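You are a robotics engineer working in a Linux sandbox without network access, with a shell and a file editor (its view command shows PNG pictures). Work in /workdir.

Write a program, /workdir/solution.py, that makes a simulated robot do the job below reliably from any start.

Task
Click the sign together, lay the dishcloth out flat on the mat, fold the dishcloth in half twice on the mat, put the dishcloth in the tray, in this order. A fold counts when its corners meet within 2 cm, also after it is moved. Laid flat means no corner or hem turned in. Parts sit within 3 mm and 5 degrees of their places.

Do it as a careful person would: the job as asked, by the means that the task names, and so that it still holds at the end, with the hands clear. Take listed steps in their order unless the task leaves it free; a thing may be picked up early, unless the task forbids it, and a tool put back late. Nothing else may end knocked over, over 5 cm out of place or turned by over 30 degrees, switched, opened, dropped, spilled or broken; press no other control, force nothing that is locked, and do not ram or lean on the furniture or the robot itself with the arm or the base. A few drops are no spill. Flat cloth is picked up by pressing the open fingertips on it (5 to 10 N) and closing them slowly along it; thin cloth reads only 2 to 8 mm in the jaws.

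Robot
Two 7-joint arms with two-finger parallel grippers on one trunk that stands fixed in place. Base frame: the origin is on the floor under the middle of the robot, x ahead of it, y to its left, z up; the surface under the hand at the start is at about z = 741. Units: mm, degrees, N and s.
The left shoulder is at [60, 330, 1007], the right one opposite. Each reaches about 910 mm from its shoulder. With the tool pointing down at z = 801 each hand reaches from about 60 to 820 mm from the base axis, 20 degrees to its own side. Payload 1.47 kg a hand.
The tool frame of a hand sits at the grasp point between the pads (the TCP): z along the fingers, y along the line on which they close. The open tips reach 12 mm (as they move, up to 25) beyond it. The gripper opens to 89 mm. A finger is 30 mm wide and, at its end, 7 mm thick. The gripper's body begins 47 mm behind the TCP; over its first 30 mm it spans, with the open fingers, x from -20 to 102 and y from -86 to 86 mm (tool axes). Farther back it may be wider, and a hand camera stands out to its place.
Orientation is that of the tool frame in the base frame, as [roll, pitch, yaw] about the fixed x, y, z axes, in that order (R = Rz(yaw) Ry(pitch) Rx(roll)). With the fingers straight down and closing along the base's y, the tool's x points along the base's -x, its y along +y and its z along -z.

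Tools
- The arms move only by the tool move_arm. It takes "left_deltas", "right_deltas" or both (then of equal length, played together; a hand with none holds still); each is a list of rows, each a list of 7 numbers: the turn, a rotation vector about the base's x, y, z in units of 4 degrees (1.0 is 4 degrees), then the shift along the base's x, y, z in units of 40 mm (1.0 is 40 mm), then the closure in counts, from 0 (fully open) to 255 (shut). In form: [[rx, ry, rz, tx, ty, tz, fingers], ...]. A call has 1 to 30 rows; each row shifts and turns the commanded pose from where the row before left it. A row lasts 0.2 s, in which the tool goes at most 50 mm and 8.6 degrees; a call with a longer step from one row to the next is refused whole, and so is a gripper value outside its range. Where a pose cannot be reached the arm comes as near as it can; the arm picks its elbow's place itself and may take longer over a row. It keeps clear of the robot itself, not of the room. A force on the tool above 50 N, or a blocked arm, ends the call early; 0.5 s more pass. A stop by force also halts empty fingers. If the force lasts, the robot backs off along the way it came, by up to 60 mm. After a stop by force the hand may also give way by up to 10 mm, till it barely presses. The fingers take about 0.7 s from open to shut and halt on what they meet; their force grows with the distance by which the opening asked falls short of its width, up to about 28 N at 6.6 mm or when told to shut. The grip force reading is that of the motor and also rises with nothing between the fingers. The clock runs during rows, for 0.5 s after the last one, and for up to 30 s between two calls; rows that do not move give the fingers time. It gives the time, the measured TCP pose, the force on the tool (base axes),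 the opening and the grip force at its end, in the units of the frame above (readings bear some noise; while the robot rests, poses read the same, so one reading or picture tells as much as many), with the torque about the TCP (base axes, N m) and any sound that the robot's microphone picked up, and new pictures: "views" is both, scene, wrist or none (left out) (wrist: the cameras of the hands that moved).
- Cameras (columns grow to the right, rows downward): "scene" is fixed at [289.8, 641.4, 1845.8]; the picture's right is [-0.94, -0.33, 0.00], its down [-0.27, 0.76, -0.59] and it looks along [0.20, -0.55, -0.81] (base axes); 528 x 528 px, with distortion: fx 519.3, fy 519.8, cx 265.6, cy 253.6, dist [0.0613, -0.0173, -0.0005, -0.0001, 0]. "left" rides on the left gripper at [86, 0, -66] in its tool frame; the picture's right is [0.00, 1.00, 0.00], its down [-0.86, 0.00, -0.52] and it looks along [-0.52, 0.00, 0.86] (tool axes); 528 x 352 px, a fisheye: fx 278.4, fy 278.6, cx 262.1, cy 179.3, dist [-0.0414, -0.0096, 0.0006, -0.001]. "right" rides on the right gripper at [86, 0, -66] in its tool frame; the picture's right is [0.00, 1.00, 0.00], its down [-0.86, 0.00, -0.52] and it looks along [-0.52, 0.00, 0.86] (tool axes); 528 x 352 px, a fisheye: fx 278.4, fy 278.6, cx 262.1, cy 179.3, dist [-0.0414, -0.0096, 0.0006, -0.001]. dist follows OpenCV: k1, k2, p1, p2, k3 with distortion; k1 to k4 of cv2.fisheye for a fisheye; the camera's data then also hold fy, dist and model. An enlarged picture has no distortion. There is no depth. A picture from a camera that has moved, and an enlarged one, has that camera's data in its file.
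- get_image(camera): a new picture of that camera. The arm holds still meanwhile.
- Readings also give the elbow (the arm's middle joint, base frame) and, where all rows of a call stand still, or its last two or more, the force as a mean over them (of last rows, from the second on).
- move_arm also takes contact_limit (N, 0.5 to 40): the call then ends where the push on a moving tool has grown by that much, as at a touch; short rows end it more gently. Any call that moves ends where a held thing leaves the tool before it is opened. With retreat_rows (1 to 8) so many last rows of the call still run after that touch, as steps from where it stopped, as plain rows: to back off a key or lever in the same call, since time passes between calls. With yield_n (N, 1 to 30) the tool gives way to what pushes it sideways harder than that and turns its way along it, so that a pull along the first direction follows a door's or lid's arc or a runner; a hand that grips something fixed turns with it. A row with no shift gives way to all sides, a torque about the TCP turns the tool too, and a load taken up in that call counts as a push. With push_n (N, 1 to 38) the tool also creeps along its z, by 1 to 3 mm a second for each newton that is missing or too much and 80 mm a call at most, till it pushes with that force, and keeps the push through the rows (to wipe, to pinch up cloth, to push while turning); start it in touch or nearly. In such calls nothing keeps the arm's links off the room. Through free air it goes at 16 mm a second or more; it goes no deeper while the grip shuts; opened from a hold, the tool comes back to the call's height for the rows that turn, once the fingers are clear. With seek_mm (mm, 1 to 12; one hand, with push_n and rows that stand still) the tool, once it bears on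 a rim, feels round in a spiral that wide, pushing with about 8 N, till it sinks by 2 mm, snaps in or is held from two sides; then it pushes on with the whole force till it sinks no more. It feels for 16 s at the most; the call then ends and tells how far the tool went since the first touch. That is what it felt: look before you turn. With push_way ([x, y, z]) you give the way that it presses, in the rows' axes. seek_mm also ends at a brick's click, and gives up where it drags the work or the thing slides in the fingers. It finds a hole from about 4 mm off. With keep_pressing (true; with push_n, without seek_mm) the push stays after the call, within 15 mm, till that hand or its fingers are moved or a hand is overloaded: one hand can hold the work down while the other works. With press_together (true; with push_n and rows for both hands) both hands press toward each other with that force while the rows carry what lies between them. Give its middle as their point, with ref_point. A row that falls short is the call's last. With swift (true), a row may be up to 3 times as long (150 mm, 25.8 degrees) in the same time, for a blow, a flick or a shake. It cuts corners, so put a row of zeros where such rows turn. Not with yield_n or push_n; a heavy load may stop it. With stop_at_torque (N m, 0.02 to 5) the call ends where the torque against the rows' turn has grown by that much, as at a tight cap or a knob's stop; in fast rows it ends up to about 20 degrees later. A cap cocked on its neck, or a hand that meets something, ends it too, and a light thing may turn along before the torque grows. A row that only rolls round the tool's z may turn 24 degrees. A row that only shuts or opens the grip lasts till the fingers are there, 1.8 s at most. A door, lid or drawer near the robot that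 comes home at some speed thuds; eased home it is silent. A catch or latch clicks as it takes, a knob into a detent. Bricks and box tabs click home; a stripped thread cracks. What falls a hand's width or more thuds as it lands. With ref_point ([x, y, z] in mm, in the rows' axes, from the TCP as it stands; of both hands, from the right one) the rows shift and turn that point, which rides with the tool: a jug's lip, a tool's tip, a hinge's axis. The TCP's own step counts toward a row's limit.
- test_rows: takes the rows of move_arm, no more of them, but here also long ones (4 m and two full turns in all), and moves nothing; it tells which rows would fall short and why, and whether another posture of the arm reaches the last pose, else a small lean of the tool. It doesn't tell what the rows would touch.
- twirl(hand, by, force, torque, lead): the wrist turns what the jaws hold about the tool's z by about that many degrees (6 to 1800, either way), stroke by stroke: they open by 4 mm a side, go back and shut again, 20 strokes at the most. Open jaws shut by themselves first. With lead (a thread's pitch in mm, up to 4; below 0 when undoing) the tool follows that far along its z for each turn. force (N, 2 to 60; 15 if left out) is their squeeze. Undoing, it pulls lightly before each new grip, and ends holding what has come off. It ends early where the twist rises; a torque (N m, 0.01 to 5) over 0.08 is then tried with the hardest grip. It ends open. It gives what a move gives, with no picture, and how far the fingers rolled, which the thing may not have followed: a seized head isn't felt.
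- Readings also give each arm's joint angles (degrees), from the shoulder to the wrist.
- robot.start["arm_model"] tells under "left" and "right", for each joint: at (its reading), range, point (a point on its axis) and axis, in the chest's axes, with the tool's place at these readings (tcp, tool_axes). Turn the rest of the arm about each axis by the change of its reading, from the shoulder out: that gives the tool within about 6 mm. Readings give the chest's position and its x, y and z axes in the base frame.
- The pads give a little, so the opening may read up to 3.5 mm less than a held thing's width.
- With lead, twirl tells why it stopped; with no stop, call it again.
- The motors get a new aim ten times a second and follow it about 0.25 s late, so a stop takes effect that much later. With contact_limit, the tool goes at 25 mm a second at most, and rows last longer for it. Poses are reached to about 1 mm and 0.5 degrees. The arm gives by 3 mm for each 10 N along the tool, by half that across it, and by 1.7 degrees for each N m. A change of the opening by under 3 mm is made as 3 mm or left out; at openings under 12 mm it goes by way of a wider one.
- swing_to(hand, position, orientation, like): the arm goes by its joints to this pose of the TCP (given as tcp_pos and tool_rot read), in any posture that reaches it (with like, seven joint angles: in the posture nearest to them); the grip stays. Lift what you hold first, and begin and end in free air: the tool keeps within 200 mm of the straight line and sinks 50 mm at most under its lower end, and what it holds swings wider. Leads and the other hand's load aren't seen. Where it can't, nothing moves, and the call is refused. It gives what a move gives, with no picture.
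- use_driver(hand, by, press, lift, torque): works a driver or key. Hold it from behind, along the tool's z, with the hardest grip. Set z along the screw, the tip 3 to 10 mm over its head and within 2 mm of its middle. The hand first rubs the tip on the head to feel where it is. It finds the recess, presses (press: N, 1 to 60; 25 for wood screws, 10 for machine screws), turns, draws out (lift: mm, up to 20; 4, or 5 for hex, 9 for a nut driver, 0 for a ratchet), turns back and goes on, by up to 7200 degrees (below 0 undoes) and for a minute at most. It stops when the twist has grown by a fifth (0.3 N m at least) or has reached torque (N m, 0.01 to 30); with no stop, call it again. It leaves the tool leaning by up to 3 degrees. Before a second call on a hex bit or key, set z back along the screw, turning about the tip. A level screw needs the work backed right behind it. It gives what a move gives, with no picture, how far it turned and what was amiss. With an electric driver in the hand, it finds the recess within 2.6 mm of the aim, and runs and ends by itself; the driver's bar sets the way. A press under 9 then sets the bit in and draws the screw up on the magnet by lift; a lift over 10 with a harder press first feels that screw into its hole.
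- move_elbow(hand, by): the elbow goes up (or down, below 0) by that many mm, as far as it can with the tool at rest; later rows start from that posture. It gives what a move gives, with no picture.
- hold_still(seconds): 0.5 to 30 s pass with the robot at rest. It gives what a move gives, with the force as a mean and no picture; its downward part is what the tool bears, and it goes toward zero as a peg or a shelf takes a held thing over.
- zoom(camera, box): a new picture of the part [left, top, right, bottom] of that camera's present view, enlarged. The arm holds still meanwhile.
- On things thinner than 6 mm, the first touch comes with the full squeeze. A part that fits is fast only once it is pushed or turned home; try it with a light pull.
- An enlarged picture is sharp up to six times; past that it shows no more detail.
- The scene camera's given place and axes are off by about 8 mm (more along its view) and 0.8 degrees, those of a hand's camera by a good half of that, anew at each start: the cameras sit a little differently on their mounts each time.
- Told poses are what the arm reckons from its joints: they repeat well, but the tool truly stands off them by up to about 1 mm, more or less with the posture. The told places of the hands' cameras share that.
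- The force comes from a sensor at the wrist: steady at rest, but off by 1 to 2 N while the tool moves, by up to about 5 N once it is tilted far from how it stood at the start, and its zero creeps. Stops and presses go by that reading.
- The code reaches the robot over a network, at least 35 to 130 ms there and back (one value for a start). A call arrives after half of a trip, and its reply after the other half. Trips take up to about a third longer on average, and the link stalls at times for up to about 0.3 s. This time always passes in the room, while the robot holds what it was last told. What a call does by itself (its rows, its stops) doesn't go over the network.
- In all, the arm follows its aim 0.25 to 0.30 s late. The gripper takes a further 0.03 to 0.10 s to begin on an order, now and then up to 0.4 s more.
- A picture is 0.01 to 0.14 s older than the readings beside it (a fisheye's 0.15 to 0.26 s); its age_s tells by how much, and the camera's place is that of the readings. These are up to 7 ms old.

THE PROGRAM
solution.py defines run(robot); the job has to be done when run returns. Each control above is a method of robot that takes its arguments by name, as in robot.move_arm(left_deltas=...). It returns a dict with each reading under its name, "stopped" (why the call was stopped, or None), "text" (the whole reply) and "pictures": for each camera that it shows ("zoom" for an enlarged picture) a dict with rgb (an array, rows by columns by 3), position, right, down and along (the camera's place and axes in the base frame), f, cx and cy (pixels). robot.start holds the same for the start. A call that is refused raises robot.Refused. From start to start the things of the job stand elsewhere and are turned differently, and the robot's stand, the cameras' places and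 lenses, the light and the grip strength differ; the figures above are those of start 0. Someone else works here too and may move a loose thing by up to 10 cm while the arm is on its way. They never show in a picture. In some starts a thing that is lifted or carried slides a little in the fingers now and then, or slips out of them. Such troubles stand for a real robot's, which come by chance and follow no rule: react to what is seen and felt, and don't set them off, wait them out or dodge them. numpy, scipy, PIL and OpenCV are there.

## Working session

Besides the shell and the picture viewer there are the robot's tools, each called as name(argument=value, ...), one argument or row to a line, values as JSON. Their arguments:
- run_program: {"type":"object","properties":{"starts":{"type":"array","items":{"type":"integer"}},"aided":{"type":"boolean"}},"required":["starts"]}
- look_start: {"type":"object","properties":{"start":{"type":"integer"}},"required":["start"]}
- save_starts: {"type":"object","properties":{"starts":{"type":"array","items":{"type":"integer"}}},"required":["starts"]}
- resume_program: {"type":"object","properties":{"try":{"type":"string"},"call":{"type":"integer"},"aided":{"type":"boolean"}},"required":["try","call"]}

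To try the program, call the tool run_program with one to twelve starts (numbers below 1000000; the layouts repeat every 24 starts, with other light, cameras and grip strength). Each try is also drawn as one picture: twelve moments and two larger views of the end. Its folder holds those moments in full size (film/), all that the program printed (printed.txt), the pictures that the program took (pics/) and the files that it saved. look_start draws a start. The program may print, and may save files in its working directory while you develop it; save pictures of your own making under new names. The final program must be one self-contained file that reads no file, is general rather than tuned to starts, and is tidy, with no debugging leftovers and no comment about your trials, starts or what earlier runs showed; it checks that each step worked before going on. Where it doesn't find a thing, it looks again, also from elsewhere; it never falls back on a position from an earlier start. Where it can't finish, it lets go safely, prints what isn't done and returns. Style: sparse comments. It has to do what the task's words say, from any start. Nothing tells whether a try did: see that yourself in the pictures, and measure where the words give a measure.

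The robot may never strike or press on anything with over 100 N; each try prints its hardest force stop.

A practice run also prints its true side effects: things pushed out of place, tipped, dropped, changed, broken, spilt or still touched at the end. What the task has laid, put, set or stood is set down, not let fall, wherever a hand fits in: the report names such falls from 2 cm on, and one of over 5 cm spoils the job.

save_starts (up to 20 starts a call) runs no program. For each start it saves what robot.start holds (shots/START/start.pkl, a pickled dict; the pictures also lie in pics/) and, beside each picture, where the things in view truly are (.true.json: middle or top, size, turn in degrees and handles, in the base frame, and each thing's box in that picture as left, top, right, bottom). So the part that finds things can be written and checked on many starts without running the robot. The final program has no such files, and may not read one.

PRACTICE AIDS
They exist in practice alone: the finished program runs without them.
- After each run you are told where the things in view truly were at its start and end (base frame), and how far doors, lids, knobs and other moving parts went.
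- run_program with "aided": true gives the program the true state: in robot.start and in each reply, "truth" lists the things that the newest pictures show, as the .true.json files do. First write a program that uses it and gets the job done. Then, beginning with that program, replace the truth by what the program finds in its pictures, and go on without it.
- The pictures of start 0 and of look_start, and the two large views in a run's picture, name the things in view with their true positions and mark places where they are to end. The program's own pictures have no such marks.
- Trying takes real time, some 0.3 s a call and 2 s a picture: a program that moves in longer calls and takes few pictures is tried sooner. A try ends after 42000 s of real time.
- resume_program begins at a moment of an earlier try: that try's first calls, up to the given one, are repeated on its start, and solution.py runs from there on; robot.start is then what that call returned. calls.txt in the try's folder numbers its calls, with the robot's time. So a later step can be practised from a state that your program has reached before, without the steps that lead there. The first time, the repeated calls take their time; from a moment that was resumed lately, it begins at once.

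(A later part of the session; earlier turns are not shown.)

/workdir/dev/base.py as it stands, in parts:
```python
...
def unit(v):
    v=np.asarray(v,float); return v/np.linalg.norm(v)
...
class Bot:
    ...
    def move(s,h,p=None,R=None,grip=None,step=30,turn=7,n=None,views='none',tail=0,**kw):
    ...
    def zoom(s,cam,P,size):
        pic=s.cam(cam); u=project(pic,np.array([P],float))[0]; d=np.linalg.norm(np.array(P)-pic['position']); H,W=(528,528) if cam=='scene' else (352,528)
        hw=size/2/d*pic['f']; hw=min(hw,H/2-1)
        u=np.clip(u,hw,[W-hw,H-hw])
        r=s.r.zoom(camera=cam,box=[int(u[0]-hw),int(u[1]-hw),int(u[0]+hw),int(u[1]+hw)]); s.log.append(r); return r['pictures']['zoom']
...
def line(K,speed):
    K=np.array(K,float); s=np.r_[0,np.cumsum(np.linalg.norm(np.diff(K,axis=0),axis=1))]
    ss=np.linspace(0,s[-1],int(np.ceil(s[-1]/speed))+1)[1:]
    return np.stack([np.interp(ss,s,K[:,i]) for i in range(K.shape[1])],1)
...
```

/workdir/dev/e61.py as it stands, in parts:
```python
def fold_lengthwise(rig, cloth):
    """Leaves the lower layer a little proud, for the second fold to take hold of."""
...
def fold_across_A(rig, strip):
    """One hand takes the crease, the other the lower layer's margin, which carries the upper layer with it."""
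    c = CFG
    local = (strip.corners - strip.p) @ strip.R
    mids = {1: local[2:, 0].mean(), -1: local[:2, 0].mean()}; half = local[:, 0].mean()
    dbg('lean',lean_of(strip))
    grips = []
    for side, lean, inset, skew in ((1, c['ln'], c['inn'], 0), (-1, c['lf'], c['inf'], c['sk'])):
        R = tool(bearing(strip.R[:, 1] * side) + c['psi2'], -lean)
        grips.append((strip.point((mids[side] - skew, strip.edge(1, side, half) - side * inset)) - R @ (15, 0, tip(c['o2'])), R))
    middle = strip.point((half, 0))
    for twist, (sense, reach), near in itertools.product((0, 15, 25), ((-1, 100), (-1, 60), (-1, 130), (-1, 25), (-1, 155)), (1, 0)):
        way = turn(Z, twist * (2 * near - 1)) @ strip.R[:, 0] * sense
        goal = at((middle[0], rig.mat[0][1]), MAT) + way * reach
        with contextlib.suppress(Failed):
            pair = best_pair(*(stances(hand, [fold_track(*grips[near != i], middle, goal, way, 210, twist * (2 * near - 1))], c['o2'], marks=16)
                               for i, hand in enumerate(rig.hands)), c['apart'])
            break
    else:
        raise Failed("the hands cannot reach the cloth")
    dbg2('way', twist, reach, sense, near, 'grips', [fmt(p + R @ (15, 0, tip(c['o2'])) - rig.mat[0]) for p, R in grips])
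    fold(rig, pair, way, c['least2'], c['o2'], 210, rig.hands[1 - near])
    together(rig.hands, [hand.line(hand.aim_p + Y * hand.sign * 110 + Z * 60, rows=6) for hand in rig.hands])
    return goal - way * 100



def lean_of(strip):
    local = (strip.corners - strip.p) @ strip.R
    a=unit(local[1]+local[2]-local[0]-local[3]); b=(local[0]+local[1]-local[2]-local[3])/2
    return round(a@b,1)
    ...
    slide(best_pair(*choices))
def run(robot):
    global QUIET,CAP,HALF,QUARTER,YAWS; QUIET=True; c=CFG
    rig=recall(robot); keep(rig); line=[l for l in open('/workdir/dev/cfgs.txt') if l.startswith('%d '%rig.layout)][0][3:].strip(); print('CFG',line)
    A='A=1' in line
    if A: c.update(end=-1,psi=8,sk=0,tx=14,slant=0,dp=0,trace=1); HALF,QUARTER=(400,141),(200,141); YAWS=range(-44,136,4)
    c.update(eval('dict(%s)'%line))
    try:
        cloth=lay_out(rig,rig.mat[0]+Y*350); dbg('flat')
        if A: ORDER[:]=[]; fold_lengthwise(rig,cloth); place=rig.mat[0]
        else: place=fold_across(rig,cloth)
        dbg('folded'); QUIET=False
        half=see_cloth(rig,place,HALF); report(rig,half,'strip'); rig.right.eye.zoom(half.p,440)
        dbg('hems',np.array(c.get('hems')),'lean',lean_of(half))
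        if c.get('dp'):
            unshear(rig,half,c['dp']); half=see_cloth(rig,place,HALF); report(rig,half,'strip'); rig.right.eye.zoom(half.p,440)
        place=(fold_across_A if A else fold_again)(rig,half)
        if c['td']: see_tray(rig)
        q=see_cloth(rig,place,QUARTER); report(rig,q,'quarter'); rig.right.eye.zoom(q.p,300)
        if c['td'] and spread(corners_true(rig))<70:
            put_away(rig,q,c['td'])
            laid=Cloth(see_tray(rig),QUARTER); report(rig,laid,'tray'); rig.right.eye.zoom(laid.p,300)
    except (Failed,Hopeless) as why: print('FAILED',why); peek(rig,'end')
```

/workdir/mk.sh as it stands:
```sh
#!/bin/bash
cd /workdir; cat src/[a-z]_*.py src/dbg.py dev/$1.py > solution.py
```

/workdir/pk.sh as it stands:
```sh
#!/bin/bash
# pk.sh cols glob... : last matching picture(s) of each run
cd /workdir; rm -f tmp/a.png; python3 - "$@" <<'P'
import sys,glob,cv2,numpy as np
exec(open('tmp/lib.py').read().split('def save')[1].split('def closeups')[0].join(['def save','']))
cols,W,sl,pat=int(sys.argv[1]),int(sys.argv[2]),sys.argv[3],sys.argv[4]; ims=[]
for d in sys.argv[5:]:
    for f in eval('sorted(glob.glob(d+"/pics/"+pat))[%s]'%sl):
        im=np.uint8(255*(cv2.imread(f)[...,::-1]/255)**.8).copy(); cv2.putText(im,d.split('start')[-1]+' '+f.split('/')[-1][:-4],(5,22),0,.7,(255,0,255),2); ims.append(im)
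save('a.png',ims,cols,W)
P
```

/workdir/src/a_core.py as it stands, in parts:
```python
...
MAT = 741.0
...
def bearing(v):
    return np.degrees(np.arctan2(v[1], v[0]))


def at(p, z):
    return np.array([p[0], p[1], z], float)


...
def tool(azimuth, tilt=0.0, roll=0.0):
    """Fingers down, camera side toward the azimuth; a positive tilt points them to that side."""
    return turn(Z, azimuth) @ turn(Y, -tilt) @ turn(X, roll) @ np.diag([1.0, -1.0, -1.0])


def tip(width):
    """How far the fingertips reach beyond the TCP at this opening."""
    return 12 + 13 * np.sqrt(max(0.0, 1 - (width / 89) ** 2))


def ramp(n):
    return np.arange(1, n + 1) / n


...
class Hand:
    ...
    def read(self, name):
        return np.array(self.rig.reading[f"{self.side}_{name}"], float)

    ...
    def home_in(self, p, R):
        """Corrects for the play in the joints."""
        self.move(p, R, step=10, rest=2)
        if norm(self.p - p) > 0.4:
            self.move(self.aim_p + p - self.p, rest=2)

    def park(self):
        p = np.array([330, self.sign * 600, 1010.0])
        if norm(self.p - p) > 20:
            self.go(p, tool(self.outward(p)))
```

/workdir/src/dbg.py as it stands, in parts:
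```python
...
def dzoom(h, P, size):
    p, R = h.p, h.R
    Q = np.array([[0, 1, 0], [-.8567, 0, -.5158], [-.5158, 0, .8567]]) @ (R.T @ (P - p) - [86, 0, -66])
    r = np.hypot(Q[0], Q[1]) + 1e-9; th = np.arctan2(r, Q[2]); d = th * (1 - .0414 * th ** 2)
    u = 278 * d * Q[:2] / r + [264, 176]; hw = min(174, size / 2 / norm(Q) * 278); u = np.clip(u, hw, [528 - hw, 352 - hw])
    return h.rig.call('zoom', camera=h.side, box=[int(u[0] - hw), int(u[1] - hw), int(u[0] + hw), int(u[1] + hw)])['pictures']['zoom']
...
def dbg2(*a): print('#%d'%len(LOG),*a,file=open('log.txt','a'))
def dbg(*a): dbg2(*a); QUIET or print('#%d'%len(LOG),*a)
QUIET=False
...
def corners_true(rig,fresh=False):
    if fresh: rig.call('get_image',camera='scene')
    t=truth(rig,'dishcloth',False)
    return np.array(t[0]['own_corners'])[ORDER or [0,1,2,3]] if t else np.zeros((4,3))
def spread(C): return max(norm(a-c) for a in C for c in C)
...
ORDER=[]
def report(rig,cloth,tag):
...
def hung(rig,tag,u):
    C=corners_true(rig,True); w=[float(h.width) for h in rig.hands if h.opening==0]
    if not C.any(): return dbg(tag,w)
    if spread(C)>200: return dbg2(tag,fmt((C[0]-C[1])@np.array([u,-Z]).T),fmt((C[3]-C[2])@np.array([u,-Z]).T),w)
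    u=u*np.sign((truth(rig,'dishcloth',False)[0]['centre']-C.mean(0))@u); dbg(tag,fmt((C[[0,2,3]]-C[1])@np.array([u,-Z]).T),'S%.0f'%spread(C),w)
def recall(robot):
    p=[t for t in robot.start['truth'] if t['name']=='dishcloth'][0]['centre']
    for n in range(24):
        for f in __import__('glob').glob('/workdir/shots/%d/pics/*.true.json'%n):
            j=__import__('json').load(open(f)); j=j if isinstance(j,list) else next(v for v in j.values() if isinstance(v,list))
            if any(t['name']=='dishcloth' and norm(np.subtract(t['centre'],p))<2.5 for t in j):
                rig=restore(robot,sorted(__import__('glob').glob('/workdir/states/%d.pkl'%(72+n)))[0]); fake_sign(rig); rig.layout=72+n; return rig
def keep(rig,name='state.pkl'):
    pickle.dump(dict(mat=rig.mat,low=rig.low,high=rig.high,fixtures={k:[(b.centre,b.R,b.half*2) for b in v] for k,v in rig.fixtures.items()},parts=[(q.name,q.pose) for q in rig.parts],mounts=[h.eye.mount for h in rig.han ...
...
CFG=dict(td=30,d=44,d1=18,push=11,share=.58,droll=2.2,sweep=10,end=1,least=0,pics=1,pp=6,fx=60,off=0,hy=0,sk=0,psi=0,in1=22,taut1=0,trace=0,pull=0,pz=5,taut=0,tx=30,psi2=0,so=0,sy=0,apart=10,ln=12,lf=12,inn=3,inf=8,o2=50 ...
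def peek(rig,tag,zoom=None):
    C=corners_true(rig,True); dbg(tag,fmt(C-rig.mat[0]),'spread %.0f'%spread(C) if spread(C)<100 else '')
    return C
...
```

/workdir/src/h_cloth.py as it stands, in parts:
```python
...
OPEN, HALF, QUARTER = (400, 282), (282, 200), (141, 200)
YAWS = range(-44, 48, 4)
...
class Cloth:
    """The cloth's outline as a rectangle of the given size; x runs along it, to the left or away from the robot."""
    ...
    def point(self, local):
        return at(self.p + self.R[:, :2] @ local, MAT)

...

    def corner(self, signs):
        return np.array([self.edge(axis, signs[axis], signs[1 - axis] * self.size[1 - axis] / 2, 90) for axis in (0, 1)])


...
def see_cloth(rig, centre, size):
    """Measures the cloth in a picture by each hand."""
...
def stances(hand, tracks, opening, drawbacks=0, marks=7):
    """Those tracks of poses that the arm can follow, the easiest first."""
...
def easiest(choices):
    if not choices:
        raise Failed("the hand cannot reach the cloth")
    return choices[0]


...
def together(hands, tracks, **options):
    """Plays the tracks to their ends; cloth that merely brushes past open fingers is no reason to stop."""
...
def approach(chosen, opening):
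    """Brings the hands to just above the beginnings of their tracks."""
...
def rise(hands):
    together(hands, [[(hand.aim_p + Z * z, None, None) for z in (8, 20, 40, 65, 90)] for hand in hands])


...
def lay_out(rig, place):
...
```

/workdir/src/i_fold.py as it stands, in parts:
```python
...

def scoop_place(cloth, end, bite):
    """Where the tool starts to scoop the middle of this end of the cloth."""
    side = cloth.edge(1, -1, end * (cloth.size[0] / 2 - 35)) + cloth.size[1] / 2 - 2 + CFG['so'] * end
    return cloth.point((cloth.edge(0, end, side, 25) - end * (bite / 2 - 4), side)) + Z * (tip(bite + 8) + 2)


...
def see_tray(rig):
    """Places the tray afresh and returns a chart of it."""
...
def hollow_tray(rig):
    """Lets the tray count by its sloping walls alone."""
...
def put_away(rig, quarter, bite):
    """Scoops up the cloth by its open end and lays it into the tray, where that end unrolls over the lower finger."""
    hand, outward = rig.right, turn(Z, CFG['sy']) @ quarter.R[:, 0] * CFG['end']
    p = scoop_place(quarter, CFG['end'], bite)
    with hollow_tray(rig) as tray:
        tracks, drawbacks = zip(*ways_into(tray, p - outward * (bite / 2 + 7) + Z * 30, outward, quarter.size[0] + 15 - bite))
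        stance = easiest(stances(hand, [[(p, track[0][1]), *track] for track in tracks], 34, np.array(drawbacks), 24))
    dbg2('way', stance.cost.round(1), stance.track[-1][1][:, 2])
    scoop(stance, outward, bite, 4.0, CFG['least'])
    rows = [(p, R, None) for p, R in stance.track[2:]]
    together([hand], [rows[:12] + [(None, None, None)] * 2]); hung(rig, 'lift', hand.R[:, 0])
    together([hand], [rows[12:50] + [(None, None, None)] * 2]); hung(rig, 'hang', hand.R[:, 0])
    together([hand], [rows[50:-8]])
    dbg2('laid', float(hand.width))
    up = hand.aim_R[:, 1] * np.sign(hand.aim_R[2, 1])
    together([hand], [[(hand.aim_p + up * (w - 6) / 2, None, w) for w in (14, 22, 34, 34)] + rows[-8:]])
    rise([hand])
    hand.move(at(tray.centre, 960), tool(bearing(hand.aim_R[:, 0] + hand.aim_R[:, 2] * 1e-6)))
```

View /workdir/tmp/a.png

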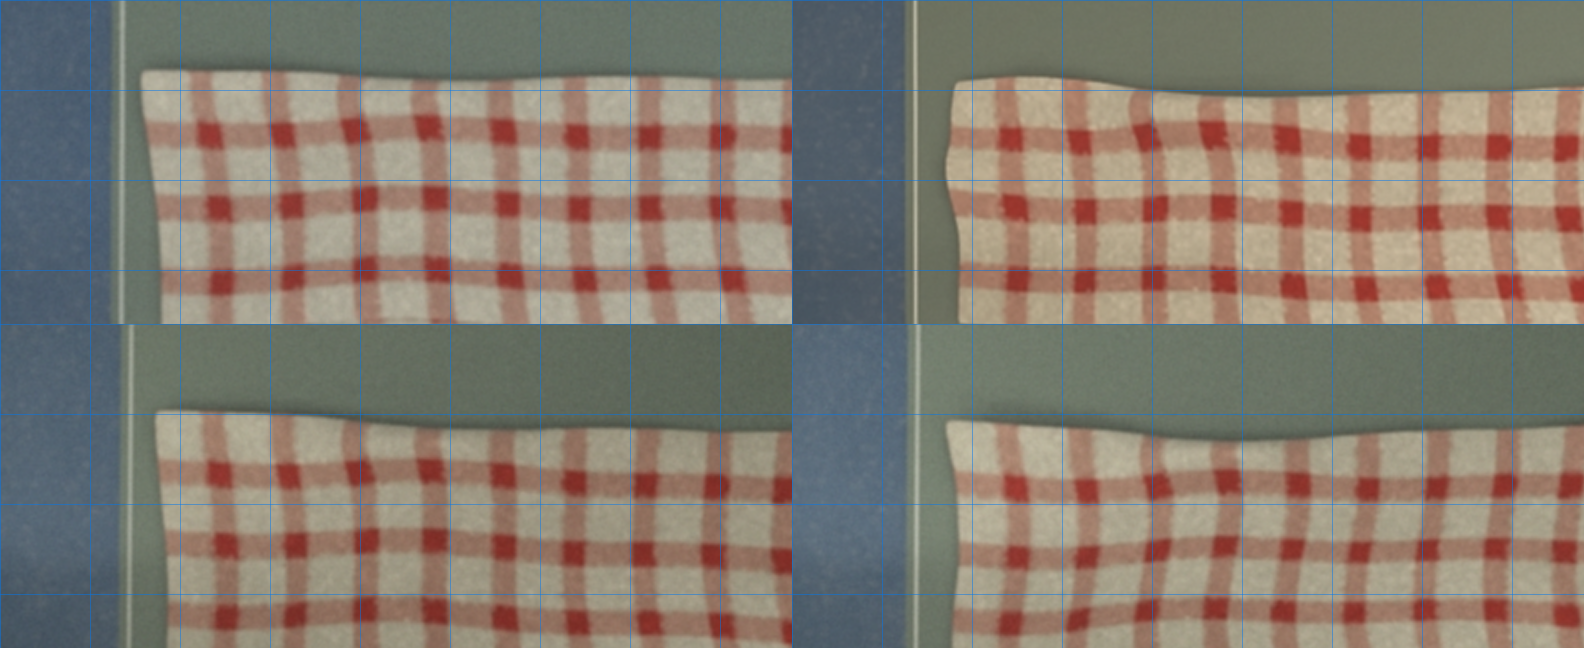

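```bash
cd /workdir && python3 - <<'P'
s=open('src/i_fold.py').read()
s=s.replace('''def scoop_place(''','''def square_stack(rig, cloth, ahead, floor, hands):
    """Pushes the upper half, which fans out over the crease side, back onto the lower one."""
    c = CFG
    end, side = -np.sign(ahead @ cloth.R[:, 0]), np.sign(np.cross(Z, ahead) @ cloth.R[:, 1])
    along, outward = end * (100 - c['fd']), cloth.R[:, 1] * side
    crease, hem = cloth.span(along, side), cloth.span(along, -side)
    half = 15 if c['fo'] else 7
    begin = at(cloth.point((along, crease + side * (half + 8))), floor + c['fz'] + tip(c['fo']))
    stroke = abs(crease - hem) + 8 - c['fw']
    dbg('width %.0f stroke %.0f' % (abs(crease - hem), stroke))
    tracks = [[(begin - outward * stroke * t, tool(bearing(outward) + spin + (0 if c['fo'] else 90))) for t in (0, *ramp(12))] for spin in (0, 180)]
    stance = easiest(sorted((s for hand in hands for s in stances(hand, tracks, c['fo'])), key=lambda s: s.cost))
    (hand,) = approach([stance], c['fo'])
    hand.home_in(*stance.track[0])
    shift = hand.aim_p - stance.track[0][0]
    together([hand], [[(p + shift, R, None) for p, R in stance.track] + [(None, None, None)] * 2])
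    dbg2('fence', hand.force, hand.p); hung(rig, 'pushed', outward)
    if CFG['pics'] > 1: dzoom(hand, hand.p - Z * 25, 160)
    together([hand], [hand.line(hand.aim_p + outward * 10, step=5)])
    rise([hand])


def scoop_place(''')
s=s.replace("    hand.move(at(tray.centre, 960), tool(bearing(hand.aim_R[:, 0] + hand.aim_R[:, 2] * 1e-6)))","    hand.move(at(tray.centre, 960), tool(bearing(hand.aim_R[:, 0] + hand.aim_R[:, 2] * 1e-6)))\n    return unit(at(-stance.track[-1][1][:, 2], 0))")
open('src/i_fold.py','w').write(s)
s=open('src/h_cloth.py').read()
s=s.replace('''    def corner(self, signs):''','''    def span(self, place, side):
        """How far the outline reaches to this side, at a place along it."""
        near = (np.abs(self.rim[:, 0] - place) < 15) & (self.rim[:, 1] * side > 40)
        return np.median(self.rim[near, 1]) if near.any() else side * self.size[1] / 2

    def corner(self, signs):''')
open('src/h_cloth.py','w').write(s)
s=open('src/dbg.py').read()
s=s.replace("in1=22,","in1=22,fd=35,fo=0,fz=1.5,fw=145,")
open('src/dbg.py','w').write(s)
e=open('dev/e61.py').read()
e=e[:e.index('def lean_of')].replace("    dbg('lean',lean_of(strip))\n","").replace("mids[side] - skew","(half + (mids[side] - half) * c['bi']) - skew")
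e+='''
def run(robot):
    global QUIET,CAP,HALF,QUARTER,YAWS; QUIET=True; c=CFG
    rig=recall(robot); keep(rig); line=[l for l in open('/workdir/dev/cfgs.txt') if l.startswith('%d '%rig.layout)][0][3:].strip(); print('CFG',line)
    c.update(end=-1,psi=8,sk=0,bi=0,tx=14,slant=0); HALF,QUARTER=(400,141),(200,141); YAWS=range(-44,136,4)
    c.update(eval('dict(%s)'%line))
    try:
        cloth=lay_out(rig,rig.mat[0]+Y*350); dbg('flat')
        ORDER[:]=[]; fold_lengthwise(rig,cloth); place=rig.mat[0]
        dbg('folded')
        half=see_cloth(rig,place,HALF); report(rig,half,'strip')
        place=fold_across_A(rig,half); QUIET=False
        q=see_cloth(rig,place,QUARTER); report(rig,q,'quarter'); rig.right.eye.zoom(q.p,300)
        if spread(corners_true(rig))>70: return
        square_stack(rig,q,-Y,MAT,rig.hands)
        if c['td']: rig.right.park(); see_tray(rig)
        q=see_cloth(rig,place,QUARTER); report(rig,q,'quarter'); rig.right.eye.zoom(q.p,300)
        if c['td']:
            ahead=put_away(rig,q,c['td'])
            laid=Cloth(see_tray(rig),QUARTER); report(rig,laid,'tray'); rig.right.eye.zoom(laid.p,300)
            with hollow_tray(rig): square_stack(rig,laid,ahead,744,[rig.right])
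            laid=Cloth(see_tray(rig),QUARTER); report(rig,laid,'tray'); rig.right.eye.zoom(laid.p,300)
    except (Failed,Hopeless) as why: print('FAILED',why); peek(rig,'end')
'''
open('dev/e62.py','w').write(e)
P
cat > dev/cfgs.txt <<'P'
73 fd=30,fw=145,pics=2
74 fd=30,fw=130,pics=2
78 fd=55,fo=60,fw=145,pics=2
82 fd=55,fo=60,fw=130,pics=2
80 fd=60,fw=135,pics=2
77 fd=30,fw=135,fz=4,pics=2
P
./mk.sh e62
```

```text
(no output)
```

run_program(
  starts=[73,74,78,82,80,77],
  aided=true,
)

```text
start 73: the program ran to its end; ended at 276 s after 145 calls; force stops 0; side effects: none; picture: runs/117_start73/film.png
truly, at the start (base frame, mm): card frame middle [697.0, -111.0, 769.0], turned 155.0 degrees; offer card middle [720.0, 269.0, 778.0], turned -76.0 degrees; header clip middle [720.0, 394.0, 755.0], turned -136.0 degrees; sign post middle [685.0, 221.0, 750.0], turned -93.0 degrees; sign post middle [765.0, 160.0, 749.0], turned -97.0 degrees; dishcloth middle [477.0, 346.0, 741.0], its own corners [[274.0, 496.0, 736.0], [271.0, 214.0, 738.0], [672.0, 204.0, 741.0], [676.0, 479.0, 741.0]], 100% lying open; mat top [490.0, 0.0, 741.0], turned -90.0 degrees; show tray top [533.0, -393.0, 744.0], turned -91.0 degrees; card block middle [718.0, 269.0, 750.0], turned -76.0 degrees; tray middle [533.0, -393.0, 771.0], turned -91.0 degrees; sign foot middle [715.0, 100.0, 752.0], turned -90.0 degrees
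truly, at the end (base frame, mm): card frame middle [697.0, -111.0, 769.0], turned 155.0 degrees; offer card middle [720.0, 269.0, 778.0], turned -76.0 degrees; header clip middle [720.0, 394.0, 755.0], turned -136.0 degrees; sign post middle [652.0, 213.0, 750.0], turned -89.0 degrees; sign post middle [765.0, 160.0, 749.0], turned -97.0 degrees; dishcloth middle [600.0, -405.0, 760.0], its own corners [[672.0, -316.0, 763.0], [599.0, -358.0, 745.0], [632.0, -421.0, 746.0], [678.0, -345.0, 757.0]], 25% lying open; mat top [490.0, 0.0, 741.0], turned -90.0 degrees; show tray top [533.0, -393.0, 744.0], turned -91.0 degrees; tray middle [533.0, -393.0, 771.0], turned -91.0 degrees
CFG fd=30,fw=145,pics=2
#82 quarter m0.96 a1.05 yaw 104 [[-3,-1],[6,7],[-3,-4]] SPREAD 14
#83 width 150 stroke 13
#90 pushed [[-3,1],[6,-2],[-3,-3]] S14 [0.0]
#110 quarter m0.96 a1.05 yaw 102 [[-3,-1],[6,7],[-3,-4]] SPREAD 14
#121 scoop 6.5 1.9
#124 lift [[-23,-12],[15,2],[6,-19]] S41 [1.9]
#127 hang [[-24,-45],[62,0],[-3,-60]] S101 [2.5]
#143 tray m0.83 a1.00 yaw 0 [[-42,73],[63,33],[-13,79]] SPREAD 114
#144 width 149 stroke 12
FAILED the hand cannot reach the cloth
#145 end [[182,-318,22],[109,-360,4],[142,-423,5],[188,-347,16]]

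start 74: the program ran to its end; ended at 300 s after 155 calls; force stops 0; side effects: none; picture: runs/117_start74/film.png
truly, at the start (base frame, mm): card frame middle [746.0, -218.0, 768.0], turned 42.0 degrees; offer card middle [724.0, 163.0, 778.0], turned -62.0 degrees; header clip middle [749.0, 254.0, 755.0], turned -138.0 degrees; sign post middle [667.0, -189.0, 749.0], turned -68.0 degrees; dishcloth middle [449.0, 237.0, 739.0], its own corners [[273.0, 397.0, 711.0], [276.0, 119.0, 690.0], [634.0, 90.0, 742.0], [655.0, 361.0, 741.0]], 95% lying open; mat top [490.0, -100.0, 741.0], turned -90.0 degrees; show tray top [610.0, -449.0, 744.0], turned -94.0 degrees; card block middle [723.0, 162.0, 750.0], turned -62.0 degrees; sign foot middle [715.0, 0.0, 752.0], turned -90.0 degrees
truly, at the end (base frame, mm): card frame middle [746.0, -218.0, 768.0], turned 42.0 degrees; offer card middle [724.0, 163.0, 778.0], turned -62.0 degrees; header clip middle [749.0, 254.0, 755.0], turned -138.0 degrees; sign post middle [615.0, 198.0, 749.0], turned 124.0 degrees; sign post middle [667.0, -189.0, 749.0], turned -68.0 degrees; dishcloth middle [647.0, -450.0, 752.0], its own corners [[731.0, -375.0, 746.0], [742.0, -380.0, 748.0], [746.0, -409.0, 748.0], [745.0, -399.0, 749.0]], 27% lying open; mat top [490.0, -100.0, 741.0], turned -90.0 degrees; show tray top [610.0, -449.0, 744.0], turned -94.0 degrees; tray middle [610.0, -449.0, 771.0], turned -94.0 degrees
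CFG fd=30,fw=130,pics=2
#93 quarter m0.99 a1.09 yaw 110 [[-9,-7],[21,5],[8,-3]] SPREAD 33
#94 width 164 stroke 42
#102 pushed [[-9,1],[21,-2],[8,-2]] S33 [0.0]
#125 quarter m0.99 a1.09 yaw 110 [[-8,-8],[22,6],[9,-3]] SPREAD 33
#134 scoop 6.0 4.8
#137 lift [[-6,1],[26,1],[16,-7]] S33 [4.8]
#140 hang [[-1,6],[28,-1],[17,-13]] S40 [4.4]
#153 tray m0.82 a0.99 yaw -6 [[-4,-11],[28,7],[19,5]] SPREAD 37
#154 width 146 stroke 24
FAILED the hand cannot reach the cloth
#155 end [[239,-275,5],[250,-280,7],[254,-309,7],[253,-299,8]] spread 37

start 78: the program ran to its end; ended at 291 s after 148 calls; force stops 0; side effects: none; picture: runs/117_start78/film.png
truly, at the start (base frame, mm): card frame middle [730.0, -184.0, 768.0], turned 11.0 degrees; offer card middle [705.0, 273.0, 778.0], turned -88.0 degrees; header clip middle [632.0, 271.0, 755.0], turned 58.0 degrees; sign post middle [732.0, 163.0, 749.0], turned -108.0 degrees; sign post middle [698.0, 32.0, 749.0], turned -12.0 degrees; dishcloth middle [421.0, 375.0, 740.0], its own corners [[241.0, 553.0, 741.0], [213.0, 275.0, 709.0], [593.0, 205.0, 742.0], [638.0, 483.0, 741.0]], 100% lying open; mat top [440.0, 50.0, 741.0], turned -90.0 degrees; show tray top [475.0, -394.0, 744.0], turned -90.0 degrees; tray middle [475.0, -394.0, 771.0], turned -90.0 degrees; sign foot middle [665.0, 150.0, 752.0], turned -90.0 degrees; card block middle [703.0, 273.0, 750.0], turned -88.0 degrees
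truly, at the end (base frame, mm): card frame middle [730.0, -184.0, 768.0], turned 11.0 degrees; offer card middle [705.0, 273.0, 778.0], turned -88.0 degrees; header clip middle [632.0, 271.0, 755.0], turned 58.0 degrees; sign post middle [732.0, 163.0, 749.0], turned -108.0 degrees; sign post middle [698.0, 32.0, 749.0], turned -12.0 degrees; dishcloth middle [415.0, -397.0, 754.0], its own corners [[355.0, -469.0, 745.0], [356.0, -455.0, 745.0], [306.0, -411.0, 771.0], [315.0, -426.0, 769.0]], 26% lying open; mat top [440.0, 50.0, 741.0], turned -90.0 degrees; show tray top [475.0, -394.0, 744.0], turned -90.0 degrees; tray middle [475.0, -394.0, 771.0], turned -90.0 degrees
CFG fd=55,fo=60,fw=145,pics=2
#85 quarter m0.99 a1.11 yaw 106 [[-11,-10],[19,5],[2,-9]] SPREAD 34
#86 width 160 stroke 23
#96 pushed [[-12,1],[19,-1],[2,-2]] S35 []
#117 quarter m0.99 a1.10 yaw 108 [[-13,-10],[19,4],[1,-9]] SPREAD 35
#127 scoop 6.9 3.6
#130 lift [[-5,-5],[31,-1],[21,-18]] S39 [3.6]
#133 hang [[-12,-4],[47,-1],[30,-20]] S59 [3.2]
#146 tray m0.85 a0.98 yaw -18 [[-14,-3],[26,61],[15,48]] SPREAD 80
#147 width 167 stroke 30
FAILED the hand cannot reach the cloth
#148 end [[-85,-523,4],[-84,-509,4],[-134,-465,30],[-125,-480,28]] spread 80

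start 82: the program ran to its end; ended at 287 s after 152 calls; force stops 0; side effects: none; picture: runs/117_start82/film.png
truly, at the start (base frame, mm): card frame middle [700.0, -240.0, 768.0], turned -79.0 degrees; offer card middle [743.0, 162.0, 778.0], turned -100.0 degrees; header clip middle [721.0, 269.0, 755.0], turned -3.0 degrees; sign post middle [676.0, -98.0, 750.0], turned -20.0 degrees; sign post middle [767.0, -70.0, 749.0], turned 109.0 degrees; dishcloth middle [461.0, 312.0, 740.0], its own corners [[267.0, 431.0, 698.0], [274.0, 153.0, 736.0], [673.0, 198.0, 741.0], [637.0, 477.0, 741.0]], 100% lying open; mat top [490.0, -50.0, 741.0], turned -90.0 degrees; show tray top [592.0, -472.0, 744.0], turned -91.0 degrees; sign foot middle [715.0, 50.0, 752.0], turned -90.0 degrees
truly, at the end (base frame, mm): card frame middle [700.0, -240.0, 768.0], turned -79.0 degrees; offer card middle [743.0, 162.0, 778.0], turned -100.0 degrees; header clip middle [721.0, 269.0, 755.0], turned -3.0 degrees; sign post middle [676.0, -98.0, 750.0], turned -20.0 degrees; sign post middle [767.0, -70.0, 749.0], turned 109.0 degrees; dishcloth middle [623.0, -473.0, 751.0], its own corners [[703.0, -392.0, 746.0], [716.0, -393.0, 747.0], [725.0, -429.0, 747.0], [723.0, -419.0, 749.0]], 29% lying open; mat top [490.0, -50.0, 741.0], turned -90.0 degrees; show tray top [592.0, -472.0, 744.0], turned -91.0 degrees; tray middle [592.0, -472.0, 771.0], turned -91.0 degrees
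CFG fd=55,fo=60,fw=130,pics=2
#89 quarter m0.99 a1.10 yaw 108 [[-8,-7],[19,6],[6,-2]] SPREAD 30
#90 width 159 stroke 37
#98 pushed [[-8,1],[20,-2],[7,-2]] S30 []
#121 quarter m0.99 a1.10 yaw 110 [[-8,-7],[20,5],[7,-1]] SPREAD 30
#131 scoop 6.3 4.8
#134 lift [[-7,-2],[24,-1],[14,-7]] S32 [4.8]
#137 hang [[-4,4],[32,-1],[21,-11]] S44 [4.5]
#150 tray m0.94 a1.07 yaw 2 [[-1,-13],[36,8],[26,6]] SPREAD 43
#151 width 162 stroke 40
FAILED the hand cannot reach the cloth
#152 end [[213,-344,5],[226,-345,6],[235,-381,6],[233,-371,8]] spread 43

start 80: the program ran to its end; ended at 331 s after 172 calls; force stops 0; side effects: none; picture: runs/117_start80/film.png
truly, at the start (base frame, mm): card frame middle [684.0, -127.0, 768.0], turned -114.0 degrees; offer card middle [679.0, 257.0, 778.0], turned -88.0 degrees; header clip middle [702.0, 403.0, 755.0], turned 6.0 degrees; sign post middle [610.0, 261.0, 749.0], turned -27.0 degrees; sign post middle [803.0, -183.0, 749.0], turned 130.0 degrees; dishcloth middle [409.0, 314.0, 740.0], its own corners [[273.0, 526.0, 741.0], [222.0, 265.0, 677.0], [545.0, 121.0, 742.0], [633.0, 347.0, 741.0]], 97% lying open; mat top [440.0, 0.0, 741.0], turned -90.0 degrees; show tray top [522.0, -421.0, 744.0], turned -87.0 degrees; card block middle [677.0, 256.0, 750.0], turned -88.0 degrees; sign foot middle [665.0, 100.0, 752.0], turned -90.0 degrees; tray middle [522.0, -421.0, 771.0], turned -87.0 degrees
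truly, at the end (base frame, mm): card frame middle [684.0, -127.0, 768.0], turned -114.0 degrees; offer card middle [679.0, 257.0, 778.0], turned -88.0 degrees; header clip middle [702.0, 403.0, 755.0], turned 6.0 degrees; sign post middle [610.0, 261.0, 749.0], turned -27.0 degrees; sign post middle [803.0, -183.0, 749.0], turned 130.0 degrees; dishcloth middle [551.0, -425.0, 748.0], its own corners [[618.0, -336.0, 747.0], [637.0, -340.0, 746.0], [653.0, -372.0, 745.0], [650.0, -366.0, 747.0]], 29% lying open; mat top [440.0, 0.0, 741.0], turned -90.0 degrees; show tray top [522.0, -421.0, 744.0], turned -87.0 degrees; tray middle [522.0, -421.0, 771.0], turned -87.0 degrees
CFG fd=60,fw=135,pics=2
#110 quarter m0.99 a1.11 yaw 106 [[-7,-6],[23,7],[14,-1]] SPREAD 33
#111 width 163 stroke 36
#119 pushed [[-7,1],[22,-2],[15,-3]] S33 [0.0]
#140 quarter m0.99 a1.11 yaw 111 [[-9,-6],[22,7],[14,-1]] SPREAD 33
#149 scoop 7.6 4.8
#152 lift [[-4,-1],[31,0],[24,-6]] S38 [4.8]
#155 hang [[-9,3],[27,-2],[22,-10]] S50 [4.4]
#170 tray m0.94 a1.05 yaw 4 [[-5,-19],[33,14],[27,11]] SPREAD 50
#171 width 161 stroke 34
FAILED the hand cannot reach the cloth
#172 end [[178,-338,6],[197,-342,5],[213,-374,4],[210,-368,6]] spread 50

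start 77: the program ran to its end; ended at 282 s after 149 calls; force stops 0; side effects: none; picture: runs/117_start77/film.png
truly, at the start (base frame, mm): card frame middle [683.0, -55.0, 768.0], turned -178.0 degrees; offer card middle [697.0, 162.0, 778.0], turned -103.0 degrees; header clip middle [634.0, 251.0, 755.0], turned 95.0 degrees; sign post middle [738.0, -223.0, 749.0], turned 125.0 degrees; sign post middle [677.0, -166.0, 749.0], turned -86.0 degrees; dishcloth middle [400.0, 307.0, 739.0], its own corners [[221.0, 406.0, 675.0], [227.0, 132.0, 738.0], [622.0, 213.0, 741.0], [561.0, 488.0, 741.0]], 100% lying open; mat top [440.0, -50.0, 741.0], turned -90.0 degrees; show tray top [524.0, -487.0, 744.0], turned -81.0 degrees; sign foot middle [665.0, 50.0, 752.0], turned -90.0 degrees; card block middle [696.0, 162.0, 750.0], turned -103.0 degrees; tray middle [524.0, -487.0, 771.0], turned -81.0 degrees
truly, at the end (base frame, mm): card frame middle [683.0, -55.0, 768.0], turned -178.0 degrees; offer card middle [697.0, 162.0, 778.0], turned -103.0 degrees; header clip middle [634.0, 251.0, 755.0], turned 95.0 degrees; sign post middle [738.0, -223.0, 749.0], turned 125.0 degrees; sign post middle [677.0, -166.0, 749.0], turned -86.0 degrees; dishcloth middle [566.0, -471.0, 755.0], its own corners [[547.0, -421.0, 745.0], [624.0, -382.0, 745.0], [637.0, -383.0, 747.0], [628.0, -397.0, 749.0]], 25% lying open; mat top [440.0, -50.0, 741.0], turned -90.0 degrees; show tray top [524.0, -487.0, 744.0], turned -81.0 degrees; tray middle [524.0, -487.0, 771.0], turned -81.0 degrees
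CFG fd=30,fw=135,fz=4,pics=2
#87 quarter m0.99 a1.06 yaw 84 [[-7,-5],[-12,5],[-14,-3]] SPREAD 14
#88 width 149 stroke 22
#95 pushed [[-6,2],[-11,-1],[-14,-3]] S14 [0.0]
#118 quarter m0.99 a1.05 yaw 84 [[-7,-5],[-12,5],[-15,-4]] SPREAD 15
#128 scoop 3.1 3.1
#131 lift [[-1,-3],[2,2],[13,-4]] S14 [3.1]
#134 hang [[-17,2],[2,2],[4,-13]] S53 [3.1]
#147 tray m0.82 a0.94 yaw 14 [[19,-84],[4,12],[16,0]] SPREAD 98
#148 width 139 stroke 12
FAILED the hand cannot reach the cloth
#149 end [[107,-373,4],[184,-334,4],[197,-335,6],[188,-349,8]] spread 98
```

```bash
cd /workdir; ./pk.sh 3 1200 "0:3" "*_zoom.png" runs/117_start74 runs/117_start82; grep -h "quarter \[\[" runs/117_start74/log.txt runs/117_start82/log.txt runs/117_start80/log.txt
```

```text
#93 quarter [[-115,84,2],[-109,94,3],[-91,106,5],[-100,94,5]]
#125 quarter [[-119,80,2],[-114,90,3],[-95,103,5],[-104,90,5]]
#89 quarter [[-98,47,2],[-92,56,3],[-76,67,5],[-86,56,5]]
#121 quarter [[-105,42,2],[-100,51,3],[-83,62,5],[-93,52,5]]
#110 quarter [[-104,38,2],[-99,46,3],[-79,59,5],[-85,49,6]]
#140 quarter [[-116,28,2],[-110,37,3],[-92,51,5],[-97,41,6]]
```

View /workdir/tmp/a.png

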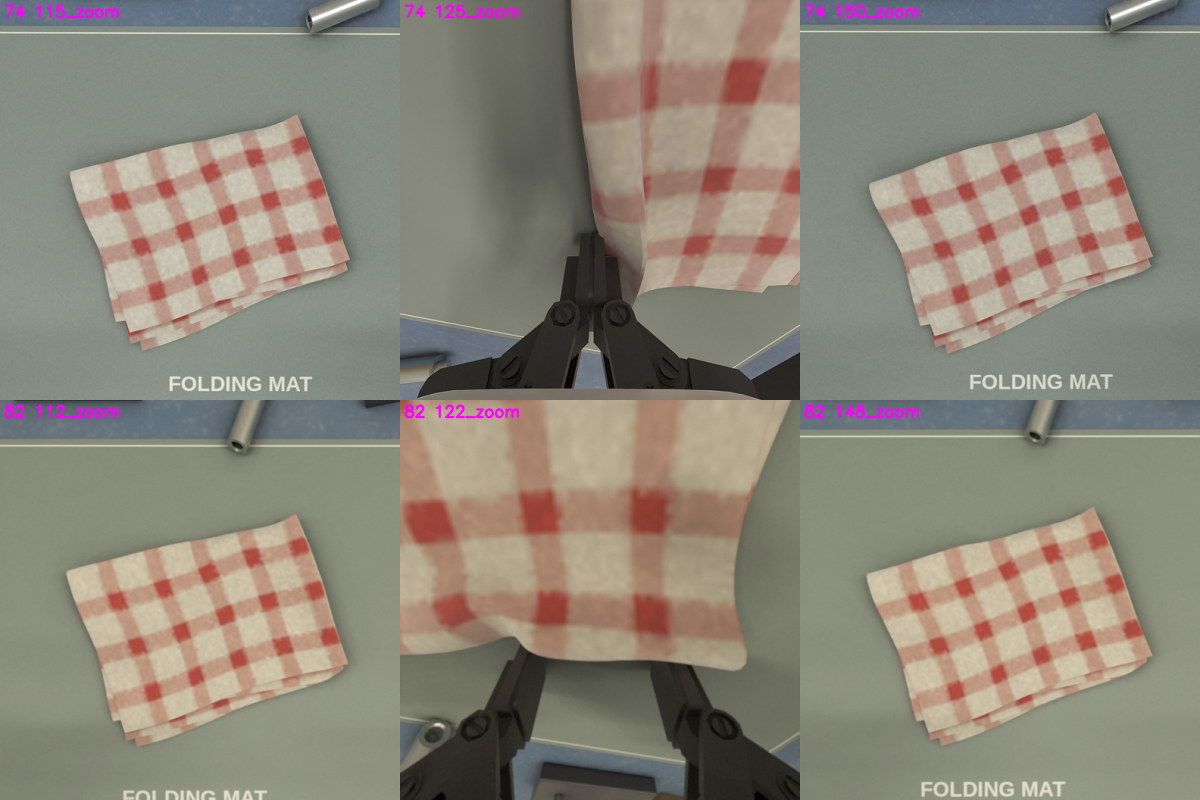

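```bash
cd /workdir; ls; ls src dev | head -120; wc -l src/*.py; cat mk.sh
```

```text
dev
lastz.sh
lastz2.sh
mk.sh
ms.sh
pics
pk.sh
runs
shots
solution.py
src
start0
states
tmp
dev:
base.py
cfgs.txt
e1.py
e10.py
e11.py
e12.py
e13.py
e14.py
e15.py
e16.py
e17.py
e18.py
e19.py
e2.py
e20.py
e21.py
e22.py
e23.py
e24.py
e25.py
e26.py
e27.py
e28.py
e29.py
e3.py
e30.py
e31.py
e32.py
e33.py
e34.py
e35.py
e36.py
e37.py
e38.py
e39.py
e4.py
e40.py
e41.py
e42.py
e43.py
e44.py
e45.py
e46.py
e47.py
e48.py
e5.py
e50.py
e51.py
e52.py
e53.py
e54.py
e55.py
e56.py
e57.py
e58.py
e59.py
e6.py
e60.py
e61.py
e62.py
e7.py
e8.py
e9.py
lock
old_dbg_A.py
old_fold_A.py
patch1.py

src:
a_core.py
b_view.py
c_fit.py
d_parts.py
dbg.py
e_chart.py
f_plan.py
g_sign.py
h_cloth.py
i_fold.py
j_main.py
   398 src/a_core.py
    81 src/b_view.py
   124 src/c_fit.py
   221 src/d_parts.py
   126 src/dbg.py
   290 src/e_chart.py
    71 src/f_plan.py
   292 src/g_sign.py
   234 src/h_cloth.py
   207 src/i_fold.py
    36 src/j_main.py
  2080 total
#!/bin/bash
cd /workdir; cat src/[a-z]_*.py src/dbg.py dev/$1.py > solution.py
```

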